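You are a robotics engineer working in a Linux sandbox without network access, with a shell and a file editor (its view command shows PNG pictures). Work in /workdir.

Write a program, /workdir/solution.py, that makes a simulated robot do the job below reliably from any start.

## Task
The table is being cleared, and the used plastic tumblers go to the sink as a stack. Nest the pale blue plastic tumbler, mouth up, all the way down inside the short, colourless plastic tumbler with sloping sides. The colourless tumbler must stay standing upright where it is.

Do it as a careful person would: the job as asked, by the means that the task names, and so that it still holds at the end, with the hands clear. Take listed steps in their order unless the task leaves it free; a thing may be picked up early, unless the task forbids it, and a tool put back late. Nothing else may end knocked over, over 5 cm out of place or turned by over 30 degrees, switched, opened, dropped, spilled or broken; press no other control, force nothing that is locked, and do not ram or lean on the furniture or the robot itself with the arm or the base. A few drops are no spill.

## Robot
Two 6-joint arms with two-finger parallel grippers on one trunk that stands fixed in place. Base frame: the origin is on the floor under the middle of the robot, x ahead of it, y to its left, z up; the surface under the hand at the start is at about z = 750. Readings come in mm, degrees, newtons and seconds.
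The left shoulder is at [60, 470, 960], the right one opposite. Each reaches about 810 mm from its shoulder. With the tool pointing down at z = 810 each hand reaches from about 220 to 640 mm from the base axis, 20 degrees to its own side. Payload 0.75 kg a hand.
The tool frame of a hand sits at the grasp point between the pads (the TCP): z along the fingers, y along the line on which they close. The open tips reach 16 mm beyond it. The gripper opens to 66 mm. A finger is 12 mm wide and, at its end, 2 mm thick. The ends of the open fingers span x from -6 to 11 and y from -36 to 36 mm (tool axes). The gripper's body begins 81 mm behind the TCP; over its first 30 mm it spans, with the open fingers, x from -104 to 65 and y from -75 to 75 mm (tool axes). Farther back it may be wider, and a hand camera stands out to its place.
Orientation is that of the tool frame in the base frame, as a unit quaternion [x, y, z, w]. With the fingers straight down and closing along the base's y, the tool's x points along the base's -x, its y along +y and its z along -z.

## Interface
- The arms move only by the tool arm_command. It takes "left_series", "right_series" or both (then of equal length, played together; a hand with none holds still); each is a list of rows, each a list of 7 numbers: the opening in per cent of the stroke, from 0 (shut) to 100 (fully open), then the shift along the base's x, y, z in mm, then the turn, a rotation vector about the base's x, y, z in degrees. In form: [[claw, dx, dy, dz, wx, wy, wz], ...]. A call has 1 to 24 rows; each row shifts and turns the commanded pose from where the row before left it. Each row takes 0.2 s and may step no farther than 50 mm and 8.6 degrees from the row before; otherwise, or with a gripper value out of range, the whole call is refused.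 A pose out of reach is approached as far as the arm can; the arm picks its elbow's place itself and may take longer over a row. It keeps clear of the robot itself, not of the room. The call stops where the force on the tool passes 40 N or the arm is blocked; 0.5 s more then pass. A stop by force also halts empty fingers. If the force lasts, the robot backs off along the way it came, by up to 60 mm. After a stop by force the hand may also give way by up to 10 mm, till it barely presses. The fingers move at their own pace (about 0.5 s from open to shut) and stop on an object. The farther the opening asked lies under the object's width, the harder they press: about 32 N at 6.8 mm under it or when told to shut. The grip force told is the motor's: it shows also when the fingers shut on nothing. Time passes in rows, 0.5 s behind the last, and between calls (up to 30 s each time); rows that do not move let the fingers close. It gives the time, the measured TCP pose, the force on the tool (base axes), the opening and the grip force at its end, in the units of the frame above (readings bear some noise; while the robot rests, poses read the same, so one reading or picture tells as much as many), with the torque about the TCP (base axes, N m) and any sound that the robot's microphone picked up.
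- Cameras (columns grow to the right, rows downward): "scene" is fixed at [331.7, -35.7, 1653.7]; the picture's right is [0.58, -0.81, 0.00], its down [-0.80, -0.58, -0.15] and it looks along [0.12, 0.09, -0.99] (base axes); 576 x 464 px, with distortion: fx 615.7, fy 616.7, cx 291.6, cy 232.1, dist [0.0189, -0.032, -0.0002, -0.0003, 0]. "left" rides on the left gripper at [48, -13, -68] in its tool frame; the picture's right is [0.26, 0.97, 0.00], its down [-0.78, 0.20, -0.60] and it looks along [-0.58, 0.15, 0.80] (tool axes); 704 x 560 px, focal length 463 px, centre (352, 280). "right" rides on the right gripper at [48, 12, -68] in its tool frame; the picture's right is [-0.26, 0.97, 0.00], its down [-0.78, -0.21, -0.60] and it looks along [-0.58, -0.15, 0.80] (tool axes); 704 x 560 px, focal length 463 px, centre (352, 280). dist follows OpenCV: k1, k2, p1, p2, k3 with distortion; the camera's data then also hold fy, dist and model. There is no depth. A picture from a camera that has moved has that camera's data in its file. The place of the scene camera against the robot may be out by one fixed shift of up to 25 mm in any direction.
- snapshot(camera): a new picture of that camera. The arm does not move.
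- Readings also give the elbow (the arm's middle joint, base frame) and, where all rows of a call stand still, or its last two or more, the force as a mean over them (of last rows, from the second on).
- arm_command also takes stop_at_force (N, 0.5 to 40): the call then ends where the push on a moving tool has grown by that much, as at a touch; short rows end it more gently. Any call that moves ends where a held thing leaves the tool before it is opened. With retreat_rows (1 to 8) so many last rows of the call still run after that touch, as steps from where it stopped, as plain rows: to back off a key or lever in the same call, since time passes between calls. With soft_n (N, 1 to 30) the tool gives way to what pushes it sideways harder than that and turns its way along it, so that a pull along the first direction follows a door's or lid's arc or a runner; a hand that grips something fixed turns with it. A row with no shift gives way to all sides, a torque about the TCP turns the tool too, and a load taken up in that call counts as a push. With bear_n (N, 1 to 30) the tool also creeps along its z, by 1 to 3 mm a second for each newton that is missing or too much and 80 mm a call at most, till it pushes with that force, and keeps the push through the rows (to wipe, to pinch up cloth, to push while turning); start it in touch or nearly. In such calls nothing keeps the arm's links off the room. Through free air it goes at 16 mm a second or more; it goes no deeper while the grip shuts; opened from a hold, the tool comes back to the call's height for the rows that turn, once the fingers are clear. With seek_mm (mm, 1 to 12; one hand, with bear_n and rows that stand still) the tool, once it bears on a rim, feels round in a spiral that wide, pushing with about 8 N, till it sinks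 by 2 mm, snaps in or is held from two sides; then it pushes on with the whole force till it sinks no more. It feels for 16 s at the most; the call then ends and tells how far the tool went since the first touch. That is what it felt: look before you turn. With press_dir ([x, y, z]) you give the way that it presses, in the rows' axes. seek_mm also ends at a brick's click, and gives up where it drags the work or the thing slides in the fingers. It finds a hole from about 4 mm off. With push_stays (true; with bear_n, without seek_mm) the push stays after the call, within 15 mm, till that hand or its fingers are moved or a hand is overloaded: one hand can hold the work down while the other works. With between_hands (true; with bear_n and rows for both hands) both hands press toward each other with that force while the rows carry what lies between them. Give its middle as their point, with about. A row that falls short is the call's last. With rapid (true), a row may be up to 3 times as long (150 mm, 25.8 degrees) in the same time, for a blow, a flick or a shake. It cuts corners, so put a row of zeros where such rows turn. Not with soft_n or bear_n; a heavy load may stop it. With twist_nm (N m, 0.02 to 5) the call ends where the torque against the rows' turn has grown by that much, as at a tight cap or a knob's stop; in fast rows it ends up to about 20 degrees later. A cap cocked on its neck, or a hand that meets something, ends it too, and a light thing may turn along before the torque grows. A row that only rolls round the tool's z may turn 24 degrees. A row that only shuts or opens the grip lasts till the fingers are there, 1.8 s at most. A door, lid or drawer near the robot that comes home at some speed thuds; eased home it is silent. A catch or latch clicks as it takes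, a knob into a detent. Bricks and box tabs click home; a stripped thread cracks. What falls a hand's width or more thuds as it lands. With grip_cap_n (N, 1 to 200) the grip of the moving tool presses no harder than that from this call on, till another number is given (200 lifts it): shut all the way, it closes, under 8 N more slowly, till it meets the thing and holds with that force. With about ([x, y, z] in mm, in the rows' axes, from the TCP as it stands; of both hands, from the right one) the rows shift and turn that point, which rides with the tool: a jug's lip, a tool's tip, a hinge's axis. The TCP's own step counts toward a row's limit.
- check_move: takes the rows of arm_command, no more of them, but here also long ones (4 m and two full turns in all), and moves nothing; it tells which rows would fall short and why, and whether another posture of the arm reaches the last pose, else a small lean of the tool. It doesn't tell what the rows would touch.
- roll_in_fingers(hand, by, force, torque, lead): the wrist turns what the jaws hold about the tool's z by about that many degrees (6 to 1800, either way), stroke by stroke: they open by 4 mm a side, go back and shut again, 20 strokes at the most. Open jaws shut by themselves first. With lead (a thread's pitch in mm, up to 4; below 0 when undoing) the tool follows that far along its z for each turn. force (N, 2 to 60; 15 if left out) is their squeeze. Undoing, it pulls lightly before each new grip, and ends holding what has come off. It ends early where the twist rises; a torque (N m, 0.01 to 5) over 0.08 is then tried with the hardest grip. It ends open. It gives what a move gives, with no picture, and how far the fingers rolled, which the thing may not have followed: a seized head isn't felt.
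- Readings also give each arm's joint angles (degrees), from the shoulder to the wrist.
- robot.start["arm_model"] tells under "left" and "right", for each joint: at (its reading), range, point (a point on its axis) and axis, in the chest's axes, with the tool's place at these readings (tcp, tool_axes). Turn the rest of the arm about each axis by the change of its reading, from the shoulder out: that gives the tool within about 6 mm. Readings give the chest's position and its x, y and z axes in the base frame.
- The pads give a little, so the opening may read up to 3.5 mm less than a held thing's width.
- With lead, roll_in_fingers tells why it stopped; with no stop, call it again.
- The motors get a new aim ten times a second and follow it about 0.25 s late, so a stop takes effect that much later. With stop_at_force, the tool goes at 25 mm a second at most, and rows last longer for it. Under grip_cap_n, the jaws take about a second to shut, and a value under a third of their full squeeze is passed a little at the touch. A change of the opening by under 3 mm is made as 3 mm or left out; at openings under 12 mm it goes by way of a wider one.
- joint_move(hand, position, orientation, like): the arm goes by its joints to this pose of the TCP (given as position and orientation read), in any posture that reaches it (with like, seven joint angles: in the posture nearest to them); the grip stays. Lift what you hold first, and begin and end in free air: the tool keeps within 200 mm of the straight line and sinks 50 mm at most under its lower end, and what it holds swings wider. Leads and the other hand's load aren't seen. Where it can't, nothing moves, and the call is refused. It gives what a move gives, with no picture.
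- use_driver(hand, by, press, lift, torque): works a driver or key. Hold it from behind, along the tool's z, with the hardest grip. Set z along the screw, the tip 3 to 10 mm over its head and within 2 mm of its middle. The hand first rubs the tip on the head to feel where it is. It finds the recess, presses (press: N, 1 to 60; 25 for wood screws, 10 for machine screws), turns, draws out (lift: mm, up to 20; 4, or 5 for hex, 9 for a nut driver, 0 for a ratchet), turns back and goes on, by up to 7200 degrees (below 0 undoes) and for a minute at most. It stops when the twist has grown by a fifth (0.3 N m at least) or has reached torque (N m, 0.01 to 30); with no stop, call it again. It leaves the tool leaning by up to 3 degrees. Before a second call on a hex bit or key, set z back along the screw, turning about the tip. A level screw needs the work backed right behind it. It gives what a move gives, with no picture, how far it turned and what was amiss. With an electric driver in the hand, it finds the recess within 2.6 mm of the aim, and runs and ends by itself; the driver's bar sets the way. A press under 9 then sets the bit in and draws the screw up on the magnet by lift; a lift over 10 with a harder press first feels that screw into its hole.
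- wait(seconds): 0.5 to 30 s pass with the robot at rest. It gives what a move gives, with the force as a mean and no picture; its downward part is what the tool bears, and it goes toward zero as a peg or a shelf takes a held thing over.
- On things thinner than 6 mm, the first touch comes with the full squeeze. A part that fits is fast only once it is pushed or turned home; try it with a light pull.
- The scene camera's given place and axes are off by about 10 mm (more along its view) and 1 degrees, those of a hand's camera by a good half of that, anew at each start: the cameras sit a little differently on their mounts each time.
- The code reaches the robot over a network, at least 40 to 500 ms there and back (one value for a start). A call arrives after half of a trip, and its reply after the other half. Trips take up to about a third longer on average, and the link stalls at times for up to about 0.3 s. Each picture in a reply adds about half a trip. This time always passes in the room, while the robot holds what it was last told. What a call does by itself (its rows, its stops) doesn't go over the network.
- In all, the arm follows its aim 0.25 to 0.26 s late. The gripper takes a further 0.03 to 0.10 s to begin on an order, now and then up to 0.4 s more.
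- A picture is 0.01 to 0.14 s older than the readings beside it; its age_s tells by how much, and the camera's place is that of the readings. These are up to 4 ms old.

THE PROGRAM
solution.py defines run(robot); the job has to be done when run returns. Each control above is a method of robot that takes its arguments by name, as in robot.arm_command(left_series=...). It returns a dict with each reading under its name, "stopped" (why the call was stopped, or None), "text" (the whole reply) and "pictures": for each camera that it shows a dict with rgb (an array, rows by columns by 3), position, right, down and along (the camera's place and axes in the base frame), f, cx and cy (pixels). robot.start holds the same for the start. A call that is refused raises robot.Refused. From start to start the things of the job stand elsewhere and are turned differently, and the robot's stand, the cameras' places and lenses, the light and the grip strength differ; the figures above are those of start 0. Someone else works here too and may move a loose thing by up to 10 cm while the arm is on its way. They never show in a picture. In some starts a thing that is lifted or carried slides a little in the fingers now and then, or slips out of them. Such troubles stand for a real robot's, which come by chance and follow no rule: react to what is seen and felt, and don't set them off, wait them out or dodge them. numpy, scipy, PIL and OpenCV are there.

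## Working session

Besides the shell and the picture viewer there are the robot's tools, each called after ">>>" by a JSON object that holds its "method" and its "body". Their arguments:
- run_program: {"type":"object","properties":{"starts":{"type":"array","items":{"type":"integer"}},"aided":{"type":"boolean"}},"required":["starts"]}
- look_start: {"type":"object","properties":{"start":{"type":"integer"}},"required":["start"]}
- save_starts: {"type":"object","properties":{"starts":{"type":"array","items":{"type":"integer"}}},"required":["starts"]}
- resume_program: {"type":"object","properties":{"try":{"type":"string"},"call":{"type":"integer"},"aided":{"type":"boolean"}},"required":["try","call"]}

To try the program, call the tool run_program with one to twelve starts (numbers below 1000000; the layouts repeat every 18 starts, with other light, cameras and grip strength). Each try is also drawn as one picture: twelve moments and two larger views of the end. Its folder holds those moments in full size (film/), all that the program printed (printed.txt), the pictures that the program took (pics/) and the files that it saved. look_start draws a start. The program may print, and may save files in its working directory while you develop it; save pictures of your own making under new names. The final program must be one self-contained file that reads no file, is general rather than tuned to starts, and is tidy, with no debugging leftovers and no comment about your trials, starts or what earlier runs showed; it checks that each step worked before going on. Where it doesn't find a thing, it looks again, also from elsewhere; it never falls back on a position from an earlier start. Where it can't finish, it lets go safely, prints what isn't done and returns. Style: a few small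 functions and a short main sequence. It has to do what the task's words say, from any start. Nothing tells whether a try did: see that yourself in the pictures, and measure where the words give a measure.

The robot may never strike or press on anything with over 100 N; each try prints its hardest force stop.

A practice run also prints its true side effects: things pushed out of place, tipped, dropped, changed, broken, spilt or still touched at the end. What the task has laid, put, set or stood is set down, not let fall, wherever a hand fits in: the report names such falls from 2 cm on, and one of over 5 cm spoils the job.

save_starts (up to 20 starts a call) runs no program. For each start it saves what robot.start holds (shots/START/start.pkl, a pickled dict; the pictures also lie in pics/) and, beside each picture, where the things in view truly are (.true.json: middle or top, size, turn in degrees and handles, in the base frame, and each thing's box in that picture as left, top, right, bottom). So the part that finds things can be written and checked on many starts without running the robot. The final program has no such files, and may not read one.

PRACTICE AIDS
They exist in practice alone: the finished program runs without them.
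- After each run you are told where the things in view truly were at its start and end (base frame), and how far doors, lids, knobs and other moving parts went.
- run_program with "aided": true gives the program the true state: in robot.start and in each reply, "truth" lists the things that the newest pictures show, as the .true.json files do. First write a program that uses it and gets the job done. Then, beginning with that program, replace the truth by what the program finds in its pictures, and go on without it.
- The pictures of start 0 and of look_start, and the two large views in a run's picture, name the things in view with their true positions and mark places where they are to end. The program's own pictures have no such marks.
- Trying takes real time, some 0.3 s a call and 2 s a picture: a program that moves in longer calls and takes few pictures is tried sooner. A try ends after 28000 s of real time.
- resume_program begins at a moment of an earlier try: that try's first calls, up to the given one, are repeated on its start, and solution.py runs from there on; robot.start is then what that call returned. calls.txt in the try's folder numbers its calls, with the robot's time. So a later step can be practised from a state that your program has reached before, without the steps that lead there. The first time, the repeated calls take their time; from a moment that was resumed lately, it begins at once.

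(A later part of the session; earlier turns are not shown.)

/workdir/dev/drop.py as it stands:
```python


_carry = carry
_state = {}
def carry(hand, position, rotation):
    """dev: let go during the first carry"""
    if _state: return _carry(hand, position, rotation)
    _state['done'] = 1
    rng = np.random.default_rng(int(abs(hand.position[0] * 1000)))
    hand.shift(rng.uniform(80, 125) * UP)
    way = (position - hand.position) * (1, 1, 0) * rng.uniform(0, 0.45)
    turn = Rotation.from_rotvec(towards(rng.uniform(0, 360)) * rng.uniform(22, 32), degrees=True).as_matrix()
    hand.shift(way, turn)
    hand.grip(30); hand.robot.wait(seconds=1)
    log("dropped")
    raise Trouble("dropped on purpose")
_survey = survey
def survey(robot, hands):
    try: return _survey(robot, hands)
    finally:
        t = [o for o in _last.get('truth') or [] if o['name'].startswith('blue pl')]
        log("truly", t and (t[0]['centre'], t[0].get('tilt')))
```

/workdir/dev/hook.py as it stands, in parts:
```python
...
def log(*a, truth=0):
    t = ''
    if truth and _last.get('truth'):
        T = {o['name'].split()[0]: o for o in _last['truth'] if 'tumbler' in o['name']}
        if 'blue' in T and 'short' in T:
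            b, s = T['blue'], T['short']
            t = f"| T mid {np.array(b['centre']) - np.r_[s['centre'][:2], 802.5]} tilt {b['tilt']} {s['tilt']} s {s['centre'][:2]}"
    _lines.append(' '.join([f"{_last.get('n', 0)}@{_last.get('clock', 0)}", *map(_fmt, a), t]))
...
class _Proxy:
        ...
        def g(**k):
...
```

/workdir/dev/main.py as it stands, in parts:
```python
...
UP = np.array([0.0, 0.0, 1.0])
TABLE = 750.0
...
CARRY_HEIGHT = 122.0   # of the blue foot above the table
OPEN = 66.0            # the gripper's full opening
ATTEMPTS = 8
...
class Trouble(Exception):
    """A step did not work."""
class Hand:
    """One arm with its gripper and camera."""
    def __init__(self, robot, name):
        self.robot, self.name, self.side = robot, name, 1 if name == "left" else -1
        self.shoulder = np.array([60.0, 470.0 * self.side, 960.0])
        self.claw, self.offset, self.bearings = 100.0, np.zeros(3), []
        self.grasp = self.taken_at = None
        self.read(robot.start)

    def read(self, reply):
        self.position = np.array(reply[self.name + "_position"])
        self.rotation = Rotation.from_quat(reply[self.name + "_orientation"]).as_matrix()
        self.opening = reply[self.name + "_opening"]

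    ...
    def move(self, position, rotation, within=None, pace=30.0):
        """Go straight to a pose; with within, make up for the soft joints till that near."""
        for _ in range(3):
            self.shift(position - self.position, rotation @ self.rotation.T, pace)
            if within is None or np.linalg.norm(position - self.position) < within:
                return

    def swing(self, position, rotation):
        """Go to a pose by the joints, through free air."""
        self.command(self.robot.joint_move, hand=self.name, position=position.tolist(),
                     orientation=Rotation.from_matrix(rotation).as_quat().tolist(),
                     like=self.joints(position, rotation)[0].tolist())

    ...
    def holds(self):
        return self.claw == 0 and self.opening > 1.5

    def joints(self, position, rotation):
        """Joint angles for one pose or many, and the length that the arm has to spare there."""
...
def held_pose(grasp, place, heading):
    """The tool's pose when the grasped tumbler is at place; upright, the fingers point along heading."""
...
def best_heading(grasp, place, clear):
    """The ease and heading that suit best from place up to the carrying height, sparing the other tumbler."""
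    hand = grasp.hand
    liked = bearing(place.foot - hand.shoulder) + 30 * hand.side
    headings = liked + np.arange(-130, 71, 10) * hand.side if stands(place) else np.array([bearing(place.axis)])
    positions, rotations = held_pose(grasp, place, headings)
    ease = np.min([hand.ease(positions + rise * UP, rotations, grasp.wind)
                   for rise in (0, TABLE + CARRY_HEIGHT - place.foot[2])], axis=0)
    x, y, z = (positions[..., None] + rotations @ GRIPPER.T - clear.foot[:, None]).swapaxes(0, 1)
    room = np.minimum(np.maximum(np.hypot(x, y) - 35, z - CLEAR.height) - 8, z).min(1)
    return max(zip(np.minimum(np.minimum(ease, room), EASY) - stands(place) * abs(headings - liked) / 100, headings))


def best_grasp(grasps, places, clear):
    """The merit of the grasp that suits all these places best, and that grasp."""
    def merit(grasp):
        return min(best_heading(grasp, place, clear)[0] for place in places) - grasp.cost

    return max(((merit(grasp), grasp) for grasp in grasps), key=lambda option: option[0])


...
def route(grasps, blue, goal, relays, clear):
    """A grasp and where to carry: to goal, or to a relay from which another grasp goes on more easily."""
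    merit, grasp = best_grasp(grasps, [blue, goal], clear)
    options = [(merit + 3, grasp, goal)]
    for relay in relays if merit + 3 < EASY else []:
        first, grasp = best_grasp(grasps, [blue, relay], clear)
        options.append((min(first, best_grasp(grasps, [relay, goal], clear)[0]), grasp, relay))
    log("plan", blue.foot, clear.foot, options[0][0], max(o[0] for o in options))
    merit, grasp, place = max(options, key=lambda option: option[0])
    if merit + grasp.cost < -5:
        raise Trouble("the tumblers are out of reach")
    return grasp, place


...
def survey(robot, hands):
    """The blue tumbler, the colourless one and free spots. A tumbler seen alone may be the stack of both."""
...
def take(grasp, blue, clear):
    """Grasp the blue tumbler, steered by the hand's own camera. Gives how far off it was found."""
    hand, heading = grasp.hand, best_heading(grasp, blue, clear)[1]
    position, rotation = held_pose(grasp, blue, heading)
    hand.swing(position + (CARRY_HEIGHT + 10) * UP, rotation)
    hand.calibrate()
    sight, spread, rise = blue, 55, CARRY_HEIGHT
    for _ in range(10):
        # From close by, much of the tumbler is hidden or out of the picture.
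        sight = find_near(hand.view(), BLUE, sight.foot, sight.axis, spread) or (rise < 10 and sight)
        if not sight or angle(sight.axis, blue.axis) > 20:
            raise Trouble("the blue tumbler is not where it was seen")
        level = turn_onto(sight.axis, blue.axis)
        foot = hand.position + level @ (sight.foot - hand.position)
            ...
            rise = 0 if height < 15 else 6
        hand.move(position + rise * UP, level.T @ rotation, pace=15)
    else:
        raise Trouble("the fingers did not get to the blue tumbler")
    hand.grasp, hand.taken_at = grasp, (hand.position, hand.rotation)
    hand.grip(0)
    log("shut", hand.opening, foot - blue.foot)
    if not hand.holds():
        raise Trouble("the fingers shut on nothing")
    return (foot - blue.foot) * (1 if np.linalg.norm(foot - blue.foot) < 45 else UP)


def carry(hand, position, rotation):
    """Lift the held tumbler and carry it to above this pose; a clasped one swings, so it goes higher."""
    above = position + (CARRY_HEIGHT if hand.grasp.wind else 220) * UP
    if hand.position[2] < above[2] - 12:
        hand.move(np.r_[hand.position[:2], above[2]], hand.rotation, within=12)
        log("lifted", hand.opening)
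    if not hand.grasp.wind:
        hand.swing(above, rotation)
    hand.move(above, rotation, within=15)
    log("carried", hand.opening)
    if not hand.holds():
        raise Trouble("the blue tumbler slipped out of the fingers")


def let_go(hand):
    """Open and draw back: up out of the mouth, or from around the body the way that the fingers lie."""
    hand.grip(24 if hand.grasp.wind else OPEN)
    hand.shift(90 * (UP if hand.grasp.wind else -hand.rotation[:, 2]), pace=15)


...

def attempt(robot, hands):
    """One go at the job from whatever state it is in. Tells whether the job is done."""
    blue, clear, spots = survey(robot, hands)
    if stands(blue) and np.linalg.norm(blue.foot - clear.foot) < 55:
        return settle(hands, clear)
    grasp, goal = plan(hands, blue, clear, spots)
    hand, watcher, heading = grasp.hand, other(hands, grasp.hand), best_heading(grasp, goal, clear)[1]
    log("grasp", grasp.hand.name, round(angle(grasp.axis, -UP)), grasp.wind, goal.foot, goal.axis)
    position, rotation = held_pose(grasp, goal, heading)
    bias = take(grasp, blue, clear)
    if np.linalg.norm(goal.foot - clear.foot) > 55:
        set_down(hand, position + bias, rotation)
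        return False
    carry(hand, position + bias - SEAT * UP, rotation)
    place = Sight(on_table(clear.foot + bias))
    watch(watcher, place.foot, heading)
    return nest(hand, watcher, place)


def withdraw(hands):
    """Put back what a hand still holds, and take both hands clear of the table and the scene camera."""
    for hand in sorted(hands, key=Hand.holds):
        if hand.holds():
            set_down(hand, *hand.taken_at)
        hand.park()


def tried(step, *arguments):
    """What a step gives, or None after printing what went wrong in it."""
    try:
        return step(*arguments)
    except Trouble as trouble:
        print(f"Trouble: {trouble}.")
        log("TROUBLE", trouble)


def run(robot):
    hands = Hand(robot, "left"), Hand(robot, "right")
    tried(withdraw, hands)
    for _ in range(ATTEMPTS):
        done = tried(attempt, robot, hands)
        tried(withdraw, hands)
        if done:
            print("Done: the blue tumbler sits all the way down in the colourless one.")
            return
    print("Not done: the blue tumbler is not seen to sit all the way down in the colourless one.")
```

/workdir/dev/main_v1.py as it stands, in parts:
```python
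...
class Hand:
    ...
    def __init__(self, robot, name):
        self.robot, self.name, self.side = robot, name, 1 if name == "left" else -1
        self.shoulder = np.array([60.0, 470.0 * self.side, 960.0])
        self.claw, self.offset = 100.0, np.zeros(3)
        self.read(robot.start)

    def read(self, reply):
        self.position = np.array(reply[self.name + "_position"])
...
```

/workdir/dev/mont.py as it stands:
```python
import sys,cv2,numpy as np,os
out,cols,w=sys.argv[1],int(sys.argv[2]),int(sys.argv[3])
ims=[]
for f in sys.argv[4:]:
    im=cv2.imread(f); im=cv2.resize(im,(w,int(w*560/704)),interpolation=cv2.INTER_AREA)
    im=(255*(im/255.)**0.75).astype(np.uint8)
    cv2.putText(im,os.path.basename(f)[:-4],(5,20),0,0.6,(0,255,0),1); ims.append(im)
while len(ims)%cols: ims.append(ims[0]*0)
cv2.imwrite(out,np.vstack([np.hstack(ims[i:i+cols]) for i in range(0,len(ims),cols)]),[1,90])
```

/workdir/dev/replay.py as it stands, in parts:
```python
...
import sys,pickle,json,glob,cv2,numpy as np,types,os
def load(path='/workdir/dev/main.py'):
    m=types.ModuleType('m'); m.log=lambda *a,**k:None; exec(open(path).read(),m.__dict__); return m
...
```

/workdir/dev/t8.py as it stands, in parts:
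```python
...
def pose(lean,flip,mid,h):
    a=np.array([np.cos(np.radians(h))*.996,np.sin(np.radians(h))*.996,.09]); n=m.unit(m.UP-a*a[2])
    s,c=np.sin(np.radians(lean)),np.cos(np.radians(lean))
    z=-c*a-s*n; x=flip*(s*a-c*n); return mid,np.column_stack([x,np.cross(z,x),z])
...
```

```bash
cd /workdir && for k in 4 5 6 9 12; do echo == $k; sed -n '/dropped on/,$p' runs/017_start$k/log.txt | grep -v -E " (offset|lower|lifted|sunk|STOPPED|REFUSED|fallen) " | cut -c1-100 | sed 's/@None//' | awk -v k=$k '!((k==4 || k==5) && / pick /)' | head -$([ $k = 5 ] && echo 22 || echo 15) | tail -n +2; done; grep -h -E "truly|grasp" runs/017_start{0,1,7,11,13,17,10}/log.txt | cut -c1-90 | sed 's/@None//' | head -40
```

```text
== 4
23 truly ([417.0, 91.0, 780.0] 85) 
23 plan [434.3 47.4 775.3] [253.6 -179.1 750.0] 3.8 3.8 
23 grasp left 60 0 [340.0 -40.0 750.0] [0.00 0.00 1.00] 
37@55.9 shut 55.5 [15.9 3.8 4.5] 
39@59.0 TROUBLE a move of the left hand was refused: it found no way there; nothing moved 
39@59.0 TROUBLE a move of the left hand was refused: it found no way there; nothing moved 
40 truly ([429.0, 88.0, 1021.0] 85) 
40 plan [463.0 -17.6 775.3] [253.7 -179.4 750.0] 7.8 7.8 
40 grasp left 50 0 [380.0 -120.0 750.0] [0.00 0.00 1.00] 
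43 TROUBLE the blue tumbler is not where it was seen 
45@74.9 TROUBLE a move of the left hand was refused: it found no way there; nothing moved 
46 truly ([436.0, 22.0, 998.0] 92) 
46 plan [323.3 131.2 775.3] [253.6 -179.0 750.0] 12.4 12.4 
46 grasp left 60 0 [380.0 200.0 750.0] [0.00 0.00 1.00] 
== 5
23 truly ([385.0, -48.0, 780.0] 85) 
23 plan [407.0 -11.7 775.3] [369.5 -157.8 750.0] 0.09 1.7 
23 grasp left 120 0 [327.7 80.0 775.3] [1.00 0.00 0.09] 
33@51.8 shut 56.7 [9.5 1.6 -1.1] 
36@55.5 TROUBLE a move of the left hand was refused: it found no way there; nothing moved 
39@57.9 TROUBLE a move of the left hand was refused: it found no way there; nothing moved 
40 truly ([381.0, -40.0, 958.0] 86) 
40 TROUBLE a move of the left hand was refused: it found no way there; nothing moved 
43@71.1 TROUBLE a move of the left hand was refused: it found no way there; nothing moved 
44 truly ([380.0, -38.0, 963.0] 86) 
44 plan [307.0 51.1 775.3] [369.5 -157.8 750.0] 15.0 15.0 
44 grasp left 50 0 [307.0 51.1 750.0] [0.00 0.00 1.00] 
47 TROUBLE the blue tumbler is not where it was seen 
48@86.9 TROUBLE a move of the left hand was refused: it found no way there; nothing moved 
52@99.7 SOUND ['heard: thud'] 
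56@118.2 truly ([414.0, 54.0, 779.0] 85) 
56@118.2 plan [374.7 101.8 775.3] [369.5 -157.8 750.0] 10.4 10.4 
56@118.2 grasp left 75 0 [420.0 120.0 750.0] [0.00 0.00 1.00] 
68@145.7 shut 54.9 [14.8 -4.4 -0.6] 
73@153.0 carried 54.9 
75@159.2 set [2.9 -2.7 0.4] 54.9 
== 6
23 truly ([284.0, 76.0, 780.0] 85) 
23 plan [290.5 -3.9 775.3] [419.0 -6.0 750.0] 6.0 6.0 
23 grasp right 75 0 [540.0 -120.0 750.0] [0.00 0.00 1.00] 
26 pick [22.6 39.9 -118.4] [-21.6 53.0 2.6] 0.84 
28 pick [16.1 33.4 -109.2] [-21.3 53.2 1.6] 0.84 
30 pick [13.6 32.6 -105.7] [-21.2 53.2 1.6] 0.80 
32 pick [13.8 27.2 -104.2] [-21.2 53.2 2.8] 0.80 
34 pick [14.3 27.5 -103.2] [-21.2 53.2 2.8] 0.80 
36 pick [13.8 26.8 -100.7] [-21.2 53.2 2.7] 0.81 
38 pick [13.7 26.4 -100.3] [-21.2 53.2 2.7] 0.81 
40 pick [13.1 25.6 -100.0] [-21.2 53.2 2.7] 0.83 
42 pick [13.1 25.4 -96.6] [-21.2 53.2 2.7] 0.82 
44 pick [12.8 25.0 -96.3] [-21.2 53.2 2.7] 0.84 
45@57.9 TROUBLE the fingers did not get to the blue tumbler 
== 9
21 truly ([231.0, -21.0, 780.0] 85) 
21 plan [258.3 26.7 775.3] [283.7 -112.7 750.0] 12.0 12.0 
21 grasp left 75 0 [380.0 160.0 750.0] [0.00 0.00 1.00] 
24 pick [0.2 -5.8 -129.4] [-19.7 -53.7 3.0] 0.81 
26 pick [-0.6 2.8 -54.7] [-19.9 -53.7 2.1] 0.64 
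28 pick [-0.7 1.3 -26.7] [-19.4 -53.9 2.2] 0.60 
30 pick [-0.6 1.5 -26.1] [-19.6 -53.8 2.1] 0.61 
32 pick [-0.5 1.3 -25.7] [-19.3 -53.9 2.0] 0.60 
34 pick [-0.3 1.2 -25.3] [-19.1 -54.0 2.1] 0.58 
36 pick [-0.5 1.4 -25.3] [-19.4 -53.9 2.0] 0.59 
38 pick [-0.8 1.1 -24.9] [-19.2 -54.0 2.0] 0.57 
40 pick [-1.7 1.7 -25.2] [-19.4 -53.9 2.2] 0.58 
42 pick [-1.8 1.3 -24.8] [-19.3 -53.9 2.2] 0.56 
43@77.4 TROUBLE the fingers did not get to the blue tumbler 
== 12
32@89.2 truly ([402.0, -73.0, 806.0] 37) 
32@89.2 plan [416.8 -24.6 775.3] [331.6 -103.9 750.0] -1.2 -1.2 
32@89.2 grasp right 75 0 [580.0 -120.0 750.0] [0.00 0.00 1.00] 
35 pick [2.2 -25.5 -105.1] [-32.2 -47.2 -4.6] 0.46 
37 TROUBLE the blue tumbler is not where it was seen 
43@125.8 truly ([403.0, -75.0, 806.0] 39) 
43@125.8 plan [419.6 -27.0 775.3] [331.6 -104.9 750.0] -1.3 -1.3 
43@125.8 grasp right 75 0 [580.0 -120.0 750.0] [0.00 0.00 1.00] 
46 pick [0.7 -14.7 -110.5] [-32.9 -46.9 1.6] 0.46 
48 TROUBLE the blue tumbler is not where it was seen 
51 truly ([450.0, -96.0, 779.0] 85) 
51 plan [460.5 -17.1 775.3] [331.5 -107.7 750.0] 11.1 11.1 
51 grasp right 75 0 [580.0 -120.0 750.0] [0.00 0.00 1.00] 
54 pick [4.3 -30.2 -127.5] [-11.7 -55.5 7.8] 0.90 
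3 truly ([510.0, 181.0, 803.0] 0) 
3 grasp left 20 -1 [380.0 -40.0 750.0] [0.00 0.00 1.00] 
23 truly ([449.0, 73.0, 780.0] 85) 
23 grasp left 50 0 [380.0 200.0 750.0] [0.00 0.00 1.00] 
46 truly ([385.0, 203.0, 803.0] 0) 
46 grasp left 20 -1 [380.0 -40.0 750.0] [0.00 0.00 1.00] 
69 truly ([423.0, -46.0, 803.0] 0) 
69 grasp right 20 -1 [518.3 -84.1 782.0] [0.00 0.00 1.00] 
3 truly ([417.0, 146.0, 803.0] 0) 
3 grasp left 20 -1 [360.1 -65.3 782.0] [0.00 0.00 1.00] 
21 truly ([436.0, 97.0, 780.0] 85) 
21 grasp left 105 0 [287.7 200.0 775.3] [1.00 0.00 0.09] 
42 truly ([338.0, 216.0, 779.0] 85) 
42 grasp left 50 0 [380.0 80.0 750.0] [0.00 0.00 1.00] 
63 truly ([378.0, 101.0, 803.0] 0) 
63 grasp left 20 -1 [360.1 -65.3 782.0] [0.00 0.00 1.00] 
3 truly ([382.0, 50.0, 803.0] 0) 
3 grasp right 30 -1 [336.3 -233.3 782.0] [0.00 0.00 1.00] 
21 truly ([300.0, 96.0, 780.0] 85) 
21 grasp left 105 0 [433.9 114.7 775.3] [0.50 0.86 0.09] 
42 truly ([467.0, 167.0, 779.0] 85) 
42 grasp left 50 0 [380.0 80.0 750.0] [0.00 0.00 1.00] 
63 truly ([353.0, 67.0, 803.0] 0) 
63 grasp right 30 -1 [336.3 -233.4 782.0] [0.00 0.00 1.00] 
3 truly ([340.0, 79.0, 803.0] 0) 
3 grasp right 20 -1 [319.3 -133.2 782.0] [0.00 0.00 1.00] 
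21 truly ([379.0, 63.0, 780.0] 85) 
21 grasp left 60 0 [380.0 200.0 750.0] [0.00 0.00 1.00] 
43 truly ([352.0, 219.0, 803.0] 0) 
43 grasp left 20 -1 [380.0 0.0 750.0] [0.00 0.00 1.00] 
64 truly ([371.0, -7.0, 803.0] 0) 
64 grasp right 20 -1 [319.3 -133.1 782.0] [0.00 0.00 1.00] 
3 truly ([474.0, 275.0, 803.0] 0) 
3 grasp left 20 -1 [342.0 -2.7 782.0] [0.00 0.00 1.00] 
21 truly ([424.0, 265.0, 780.0] 85) 
21 grasp left 50 0 [380.0 160.0 750.0] [0.00 0.00 1.00] 
44 truly ([372.0, 161.0, 803.0] 0) 
44 grasp left 20 -1 [341.9 -2.6 782.0] [0.00 0.00 1.00] 
3 truly ([447.0, 63.0, 803.0] 0) 
3 grasp left 20 -1 [340.0 -80.0 750.0] [0.00 0.00 1.00] 
```

```bash
cd /workdir && python3 - <<'E'
import pickle,numpy as np
for run,i,h in (('017_start6',29,'right'),('017_start9',31,'left')):
    C=pickle.load(open(f'/workdir/runs/{run}/calls.pkl','rb'))
    n,k,o=C[i-1]; print(n,o[h+'_position'],o[h+'_joint angles'],o[h+'_elbow']); print([l for l in o['text'].split('\n')[19:]])
    print(list(o.keys())[-8:])
E
python3 dev/mont.py v/a.jpg 3 520 $(ls runs/017_start6/film/*.png | sed -n 4p) $(ls runs/017_start9/film/*.png | sed -n 3p) $(ls runs/017_start12/film/*.png | sed -n 3p)
```

```text
arm_command [276.3, 49.7, 892.4] [70.0, 65.2, 0.0, 13.8, -7.7, 109.4, -45.0] [161.8, -191.0, 1032.0]
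['chest position: [-0.0, -0.3, 960.2]', 'chest axes: [[1.0, 0.0, 0.0], [0.0, 1.0, 0.0], [0.0, 0.0, 1.0]]']
['right_finger_force', 'right_joint angles', 'right_elbow', 'right hand out of reach, approached as far as the arm can', "right joints allow a turn about the tool's z of", 'chest position', 'chest axes', 'truth']
arm_command [238.0, -21.6, 804.9] [72.9, 51.9, 0.0, 57.3, -7.5, 80.8, -35.6] [139.9, 209.1, 1098.2]
['chest position: [-0.1, 0.0, 960.0]', 'chest axes: [[1.0, 0.0, 0.0], [0.0, 1.0, 0.0], [0.0, 0.0, 1.0]]']
['right_opening', 'right_finger_force', 'right_joint angles', 'right_elbow', "left joints allow a turn about the tool's z of", 'chest position', 'chest axes', 'truth']
```

View /workdir/v/a.jpg

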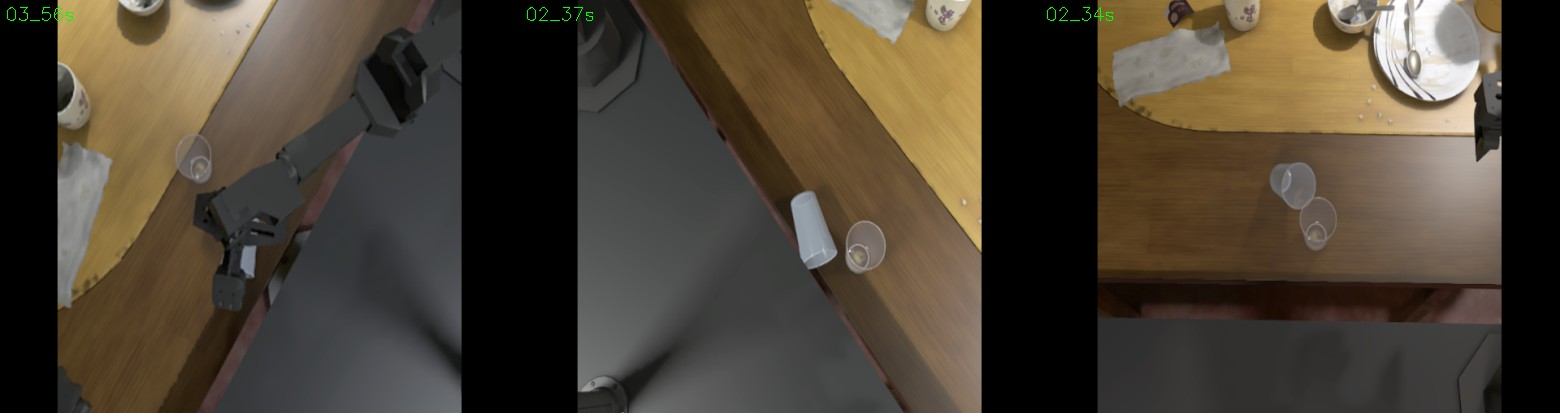

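```bash
cd /workdir && python3 - <<'E'
import pickle,glob,numpy as np
for run in ('014_start15','011_start3114'):
    C=pickle.load(open(f'/workdir/runs/{run}/calls.pkl','rb')); print([c[2]['left_opening'] for c in C[13:17]])
for run in glob.glob('/workdir/runs/016_*'):
    C=pickle.load(open(run+'/calls.pkl','rb')); print([c[2]['left_opening'] for c in C[3:7]],end=' ')
lo=[]
for f in glob.glob('/workdir/runs/01[4-7]_*/log.txt'):
    for l in open(f):
        w=l.split()
        if len(w)>2 and w[1]=='lower': lo.append(float(l.split('|')[0].split()[-1]))
print('\n',np.sort(lo)[:30])
E
python3 - <<'E'
s=open('/workdir/dev/main.py').read()
old=s[s.index("def carry(hand"):s.index("def let_go(hand)")]
new='''def carry(hand, position, rotation):
    """Lift the held tumbler and carry it to above this pose. A clasped one turns far, so it goes by the joints."""
    above = position + (CARRY_HEIGHT if hand.grasp.wind else SWING_HEIGHT) * UP
    if hand.position[2] < above[2] - 12:
        hand.move(np.r_[hand.position[:2], above[2]], hand.rotation, within=12)
        log("lifted", hand.opening)
    if not hand.grasp.wind:
        with suppress(Trouble):
            hand.swing(above, rotation)
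    hand.move(above, rotation, within=15)
    log("carried", hand.opening)
    if not hand.holds():
        raise Trouble("the blue tumbler slipped out of the fingers")


'''
s=s.replace(old,new)
s=s.replace("OPEN = 66.0 ","SWING_HEIGHT = 170.0   # the same while it is turned upright\nOPEN = 66.0 ")
s=s.replace("""    ease = np.min([hand.ease(positions + rise * UP, rotations, grasp.wind)
                   for rise in (0, TABLE + CARRY_HEIGHT - place.foot[2])], axis=0)
""","""    lift = TABLE + CARRY_HEIGHT - place.foot[2] if grasp.wind else SWING_HEIGHT
    ease = np.min([hand.ease(positions + rise * UP, rotations, grasp.wind) for rise in (0, lift)], axis=0)
""")
s=s.replace("""    merit, grasp = best_grasp(grasps, [blue, goal], clear)
    options = [(merit + 3""","""    grasps = [g._replace(cost=g.cost + 1.5 * g.hand.misses.count(tuple(g.axis)) ** 2) for g in grasps]
    merit, grasp = best_grasp(grasps, [blue, goal], clear)
    options = [(merit + 3""")
s=s.replace("""        self.claw, self.offset, self.bearings = 100.0, np.zeros(3), []
        self.grasp = self.taken_at = None
""","""        self.claw, self.offset = 100.0, np.zeros(3)
        self.grasp = self.taken_at = None
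        self.bearings, self.misses = [], []   # the sides it has watched from, the grasps it did not get
""")
s=s.replace("""    position, rotation = held_pose(grasp, blue, heading)
    hand.swing(""","""    position, rotation = held_pose(grasp, blue, heading)
    hand.misses.append(tuple(grasp.axis))
    hand.swing(""")
s=s.replace("""        raise Trouble("the fingers shut on nothing")
""","""        raise Trouble("the fingers shut on nothing")
    hand.misses.pop()
""")
w=s[s.index("def withdraw(hands)"):s.index("def tried(")]
s=s.replace(w,"").replace("def attempt(robot, hands)",w+"def attempt(robot, hands)")
s=s.replace("""    blue, clear, spots = survey(robot, hands)
""","""    withdraw(hands)
    blue, clear, spots = survey(robot, hands)
""")
s=s[:s.index("def run(robot)")]+'''def run(robot):
    hands = Hand(robot, "left"), Hand(robot, "right")
    done = any(tried(attempt, robot, hands) for _ in range(ATTEMPTS))
    tried(withdraw, hands)
    if done:
        print("Done: the blue tumbler sits all the way down in the colourless one.")
    else:
        print("Not done: the blue tumbler is not seen to sit all the way down in the colourless one.")
'''
open('/workdir/dev/main.py','w').write(s)
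E
cat dev/main.py dev/drop.py dev/hook.py > solution.py
```

```text
[7.7, 0.0, 0.0, 65.9]
[5.9, 0.0, 0.0, 65.7]
[0.0, 0.0, 0.0, 0.0] [0.0, 0.0, 0.0, 0.0] [0.0, 0.0, 0.0, 0.0] [0.0, 0.0, 0.0, 0.0] [0.0, 0.0, 0.0, 0.0] [0.0, 0.0, 0.0, 0.0] [0.0, 0.0, 0.0, 0.0] [0.0, 0.0, 0.0, 0.0] [0.0, 0.0, 0.0, 0.0] [0.0, 0.0, 0.0, 0.0] 
 [3.  3.  3.  3.  3.  3.  3.  3.  3.2 3.2 3.2 3.2 3.2 3.2 3.2 3.2 3.2 3.2
 3.2 3.2 3.4 3.4 3.4 3.4 3.4 3.4 3.5 3.5 3.5 3.5]
```

>>> {"method": "run_program", "body": {"starts": [4,5,6,9,12,20,21,26,32,33,34], "aided": true}}

```text
start 4: the program ran to its end; ended at 147 s after 91 calls; force stops 0; side effects: none; picture: runs/018_start4/film.png
truly, at the start (base frame, mm): blue plastic tumbler middle [450.0, 86.0, 803.0], turned -68.0 degrees; short plastic tumbler middle [268.0, -171.0, 793.0], turned -80.0 degrees; rice crumb middle [507.0, -232.0, 753.0], turned 120.0 degrees; dish rag middle [619.0, 214.0, 753.0], its own corners [[520.0, 320.0, 754.0], [602.0, 72.0, 754.0], [712.0, 109.0, 755.0], [634.0, 354.0, 753.0]], 99% lying open; rice crumb middle [512.0, -276.0, 753.0], turned -90.0 degrees; rice crumb middle [500.0, -298.0, 753.0], turned 50.0 degrees; rice crumb middle [540.0, -252.0, 753.0], turned -20.0 degrees; rice crumb middle [572.0, -264.0, 753.0], turned -170.0 degrees; flower mug middle [734.0, 64.0, 798.0], turned 73.0 degrees
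truly, at the end (base frame, mm): blue plastic tumbler middle [267.0, -169.0, 835.0], turned 62.0 degrees; short plastic tumbler middle [268.0, -169.0, 793.0], turned -80.0 degrees; rice crumb middle [500.0, -298.0, 753.0], turned 50.0 degrees; rice crumb middle [512.0, -276.0, 753.0], turned -90.0 degrees; rice crumb middle [507.0, -232.0, 753.0], turned 120.0 degrees; rice crumb middle [540.0, -252.0, 753.0], turned -20.0 degrees; rice crumb middle [572.0, -264.0, 753.0], turned -170.0 degrees
Trouble: dropped on purpose.
Done: the blue tumbler sits all the way down in the colourless one.

start 5: the program ran to its end; ended at 151 s after 119 calls; force stops 0; side effects: none; picture: runs/018_start5/film.png
truly, at the start (base frame, mm): blue plastic tumbler middle [427.0, 51.0, 803.0], turned -108.0 degrees; short plastic tumbler middle [384.0, -155.0, 793.0], turned -66.0 degrees; rice crumb middle [557.0, -182.0, 753.0], turned 120.0 degrees; rice crumb middle [550.0, -248.0, 753.0], turned 50.0 degrees; rice crumb middle [562.0, -226.0, 753.0], turned -90.0 degrees; rice crumb middle [590.0, -202.0, 753.0], turned -20.0 degrees
truly, at the end (base frame, mm): blue plastic tumbler middle [383.0, -154.0, 835.0], turned 87.0 degrees; short plastic tumbler middle [384.0, -154.0, 793.0], turned -66.0 degrees; rice crumb middle [550.0, -248.0, 753.0], turned 50.0 degrees; rice crumb middle [562.0, -226.0, 753.0], turned -90.0 degrees
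Trouble: dropped on purpose.
Done: the blue tumbler sits all the way down in the colourless one.

start 6: the program ran to its end; ended at 75 s after 64 calls; force stops 0; side effects: none; picture: runs/018_start6/film.png
truly, at the start (base frame, mm): blue plastic tumbler middle [246.0, 44.0, 803.0], turned 94.0 degrees; short plastic tumbler middle [434.0, 26.0, 793.0], turned 171.0 degrees; rice crumb middle [507.0, -182.0, 753.0], turned 120.0 degrees; rice crumb middle [512.0, -226.0, 753.0], turned -90.0 degrees; rice crumb middle [500.0, -248.0, 753.0], turned 50.0 degrees; rice crumb middle [540.0, -202.0, 753.0], turned -20.0 degrees; rice crumb middle [572.0, -214.0, 753.0], turned -170.0 degrees
truly, at the end (base frame, mm): blue plastic tumbler middle [435.0, 24.0, 835.0], turned 131.0 degrees; short plastic tumbler middle [435.0, 24.0, 793.0], turned 172.0 degrees; rice crumb middle [500.0, -248.0, 753.0], turned 50.0 degrees; rice crumb middle [512.0, -226.0, 753.0], turned -90.0 degrees; rice crumb middle [540.0, -202.0, 753.0], turned -20.0 degrees; rice crumb middle [572.0, -214.0, 753.0], turned -170.0 degrees
Trouble: dropped on purpose.
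Done: the blue tumbler sits all the way down in the colourless one.

start 9: the program ran to its end; ended at 138 s after 80 calls; force stops 0; side effects: none; picture: runs/018_start9/film.png
truly, at the start (base frame, mm): blue plastic tumbler middle [278.0, 130.0, 803.0], turned -117.0 degrees; short plastic tumbler middle [280.0, -112.0, 793.0], turned 73.0 degrees; rice crumb middle [507.0, -182.0, 753.0], turned 120.0 degrees; rice crumb middle [512.0, -226.0, 753.0], turned -90.0 degrees; rice crumb middle [500.0, -248.0, 753.0], turned 50.0 degrees; rice crumb middle [540.0, -202.0, 753.0], turned -20.0 degrees; rice crumb middle [572.0, -214.0, 753.0], turned -170.0 degrees; dish rag middle [619.0, 264.0, 753.0], its own corners [[520.0, 370.0, 754.0], [602.0, 122.0, 754.0], [712.0, 159.0, 755.0], [634.0, 404.0, 753.0]], 99% lying open
truly, at the end (base frame, mm): blue plastic tumbler middle [279.0, -113.0, 835.0], turned 9.0 degrees; short plastic tumbler middle [279.0, -113.0, 793.0], turned 71.0 degrees; rice crumb middle [500.0, -248.0, 753.0], turned 50.0 degrees; rice crumb middle [512.0, -226.0, 753.0], turned -90.0 degrees; rice crumb middle [507.0, -182.0, 753.0], turned 120.0 degrees; rice crumb middle [540.0, -202.0, 753.0], turned -20.0 degrees
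Trouble: dropped on purpose.
Done: the blue tumbler sits all the way down in the colourless one.

start 12: the program ran to its end; ended at 141 s after 122 calls; force stops 0; side effects: none; picture: runs/018_start12/film.png
truly, at the start (base frame, mm): blue plastic tumbler middle [469.0, -7.0, 803.0], turned -82.0 degrees; short plastic tumbler middle [331.0, -129.0, 793.0], turned 2.0 degrees; rice crumb middle [557.0, -232.0, 753.0], turned 120.0 degrees; rice crumb middle [550.0, -298.0, 753.0], turned 50.0 degrees; rice crumb middle [562.0, -276.0, 753.0], turned -90.0 degrees; rice crumb middle [590.0, -252.0, 753.0], turned -20.0 degrees; rice crumb middle [622.0, -264.0, 753.0], turned -170.0 degrees
truly, at the end (base frame, mm): blue plastic tumbler middle [339.0, -134.0, 835.0], turned -102.0 degrees; short plastic tumbler middle [339.0, -135.0, 793.0], turned 0.0 degrees; rice crumb middle [550.0, -298.0, 753.0], turned 50.0 degrees; rice crumb middle [562.0, -276.0, 753.0], turned -90.0 degrees; rice crumb middle [590.0, -252.0, 753.0], turned -20.0 degrees
Trouble: dropped on purpose.
Trouble: the blue tumbler did not go into the mouth.
Done: the blue tumbler sits all the way down in the colourless one.

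start 20: the program ran to its end; ended at 130 s after 89 calls; force stops 0; side effects: none; picture: runs/018_start20/film.png
truly, at the start (base frame, mm): blue plastic tumbler middle [393.0, 159.0, 803.0], turned 131.0 degrees; short plastic tumbler middle [558.0, 10.0, 793.0], turned 5.0 degrees; rice crumb middle [607.0, -132.0, 753.0], turned 120.0 degrees; rice crumb middle [600.0, -198.0, 753.0], turned 50.0 degrees; rice crumb middle [612.0, -176.0, 753.0], turned -90.0 degrees; rice crumb middle [640.0, -152.0, 753.0], turned -20.0 degrees; rice crumb middle [672.0, -164.0, 753.0], turned -170.0 degrees
truly, at the end (base frame, mm): blue plastic tumbler middle [558.0, 10.0, 835.0], turned -89.0 degrees; short plastic tumbler middle [557.0, 9.0, 793.0], turned 4.0 degrees
Trouble: dropped on purpose.
Done: the blue tumbler sits all the way down in the colourless one.

start 21: the program ran to its end; ended at 123 s after 85 calls; force stops 0; side effects: none; picture: runs/018_start21/film.png
truly, at the start (base frame, mm): blue plastic tumbler middle [411.0, 166.0, 803.0], turned -56.0 degrees; short plastic tumbler middle [320.0, -45.0, 793.0], turned -178.0 degrees; dish rag middle [619.0, 214.0, 753.0], its own corners [[520.0, 320.0, 754.0], [602.0, 72.0, 754.0], [712.0, 109.0, 755.0], [634.0, 354.0, 753.0]], 99% lying open; rice crumb middle [507.0, -232.0, 753.0], turned 120.0 degrees; empty sachet middle [736.0, 210.0, 756.0], its own corners [[698.0, 220.0, 750.0], [736.0, 171.0, 751.0], [773.0, 201.0, 750.0], [736.0, 249.0, 750.0]], 100% lying open
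truly, at the end (base frame, mm): blue plastic tumbler middle [320.0, -46.0, 835.0], turned -123.0 degrees; short plastic tumbler middle [320.0, -47.0, 793.0], turned -177.0 degrees; rice crumb middle [500.0, -298.0, 753.0], turned 50.0 degrees; rice crumb middle [512.0, -276.0, 753.0], turned -90.0 degrees; rice crumb middle [540.0, -252.0, 753.0], turned -20.0 degrees; rice crumb middle [572.0, -264.0, 753.0], turned -170.0 degrees
Trouble: dropped on purpose.
Done: the blue tumbler sits all the way down in the colourless one.

start 26: the program ran to its end; ended at 140 s after 83 calls; force stops 0; side effects: none; picture: runs/018_start26/film.png
truly, at the start (base frame, mm): blue plastic tumbler middle [383.0, 222.0, 803.0], turned 51.0 degrees; short plastic tumbler middle [354.0, -140.0, 793.0], turned -178.0 degrees; rice crumb middle [607.0, -182.0, 753.0], turned 120.0 degrees; rice crumb middle [612.0, -226.0, 753.0], turned -90.0 degrees; rice crumb middle [600.0, -248.0, 753.0], turned 50.0 degrees; rice crumb middle [640.0, -202.0, 753.0], turned -20.0 degrees
truly, at the end (base frame, mm): blue plastic tumbler middle [354.0, -139.0, 835.0], turned 51.0 degrees; short plastic tumbler middle [354.0, -139.0, 793.0], turned -178.0 degrees; rice crumb middle [600.0, -248.0, 753.0], turned 50.0 degrees
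Trouble: dropped on purpose.
Done: the blue tumbler sits all the way down in the colourless one.

start 32: the program ran to its end; ended at 405 s after 221 calls; force stops 0; side effects: none; picture: runs/018_start32/film.png
truly, at the start (base frame, mm): blue plastic tumbler middle [300.0, 204.0, 803.0], turned -177.0 degrees; short plastic tumbler middle [267.0, -141.0, 793.0], turned -148.0 degrees; rice crumb middle [507.0, -182.0, 753.0], turned 120.0 degrees; rice crumb middle [512.0, -226.0, 753.0], turned -90.0 degrees; rice crumb middle [500.0, -248.0, 753.0], turned 50.0 degrees; rice crumb middle [540.0, -202.0, 753.0], turned -20.0 degrees; rice crumb middle [572.0, -214.0, 753.0], turned -170.0 degrees; dish rag middle [619.0, 264.0, 753.0], its own corners [[520.0, 370.0, 754.0], [602.0, 122.0, 754.0], [712.0, 159.0, 755.0], [634.0, 404.0, 753.0]], 99% lying open
truly, at the end (base frame, mm): blue plastic tumbler middle [268.0, -142.0, 835.0], turned -118.0 degrees; short plastic tumbler middle [268.0, -142.0, 793.0], turned -147.0 degrees; rice crumb middle [500.0, -248.0, 753.0], turned 50.0 degrees; rice crumb middle [512.0, -226.0, 753.0], turned -90.0 degrees; rice crumb middle [540.0, -202.0, 753.0], turned -20.0 degrees
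Trouble: dropped on purpose.
Trouble: the fingers did not get to the blue tumbler.
Trouble: the fingers did not get to the blue tumbler.
Trouble: the fingers did not get to the blue tumbler.
Trouble: the fingers did not get to the blue tumbler.
Done: the blue tumbler sits all the way down in the colourless one.

start 33: the program ran to its end; ended at 172 s after 109 calls; force stops 0; side effects: none; picture: runs/018_start33/film.png
truly, at the start (base frame, mm): blue plastic tumbler middle [439.0, 159.0, 803.0], turned 176.0 degrees; short plastic tumbler middle [465.0, -65.0, 793.0], turned -64.0 degrees; rice crumb middle [507.0, -232.0, 753.0], turned 120.0 degrees; rice crumb middle [512.0, -276.0, 753.0], turned -90.0 degrees; rice crumb middle [540.0, -252.0, 753.0], turned -20.0 degrees; rice crumb middle [500.0, -298.0, 753.0], turned 50.0 degrees; rice crumb middle [572.0, -264.0, 753.0], turned -170.0 degrees; dish rag middle [619.0, 214.0, 753.0], its own corners [[520.0, 320.0, 754.0], [602.0, 72.0, 754.0], [712.0, 109.0, 755.0], [634.0, 354.0, 753.0]], 99% lying open
truly, at the end (base frame, mm): blue plastic tumbler middle [466.0, -66.0, 835.0], turned 80.0 degrees; short plastic tumbler middle [466.0, -65.0, 793.0], turned -64.0 degrees; rice crumb middle [500.0, -298.0, 753.0], turned 50.0 degrees; rice crumb middle [512.0, -276.0, 753.0], turned -90.0 degrees; rice crumb middle [507.0, -232.0, 753.0], turned 120.0 degrees; rice crumb middle [540.0, -252.0, 753.0], turned -20.0 degrees; rice crumb middle [572.0, -264.0, 753.0], turned -170.0 degrees
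Trouble: dropped on purpose.
Done: the blue tumbler sits all the way down in the colourless one.

start 34: the program ran to its end; ended at 83 s after 60 calls; force stops 0; side effects: none; picture: runs/018_start34/film.png
truly, at the start (base frame, mm): blue plastic tumbler middle [526.0, 88.0, 803.0], turned -168.0 degrees; short plastic tumbler middle [383.0, -37.0, 793.0], turned 78.0 degrees; rice crumb middle [607.0, -182.0, 753.0], turned 120.0 degrees; rice crumb middle [600.0, -248.0, 753.0], turned 50.0 degrees; rice crumb middle [612.0, -226.0, 753.0], turned -90.0 degrees; rice crumb middle [640.0, -202.0, 753.0], turned -20.0 degrees
truly, at the end (base frame, mm): blue plastic tumbler middle [383.0, -38.0, 835.0], turned 177.0 degrees; short plastic tumbler middle [383.0, -38.0, 793.0], turned 78.0 degrees
Trouble: dropped on purpose.
Done: the blue tumbler sits all the way down in the colourless one.
```

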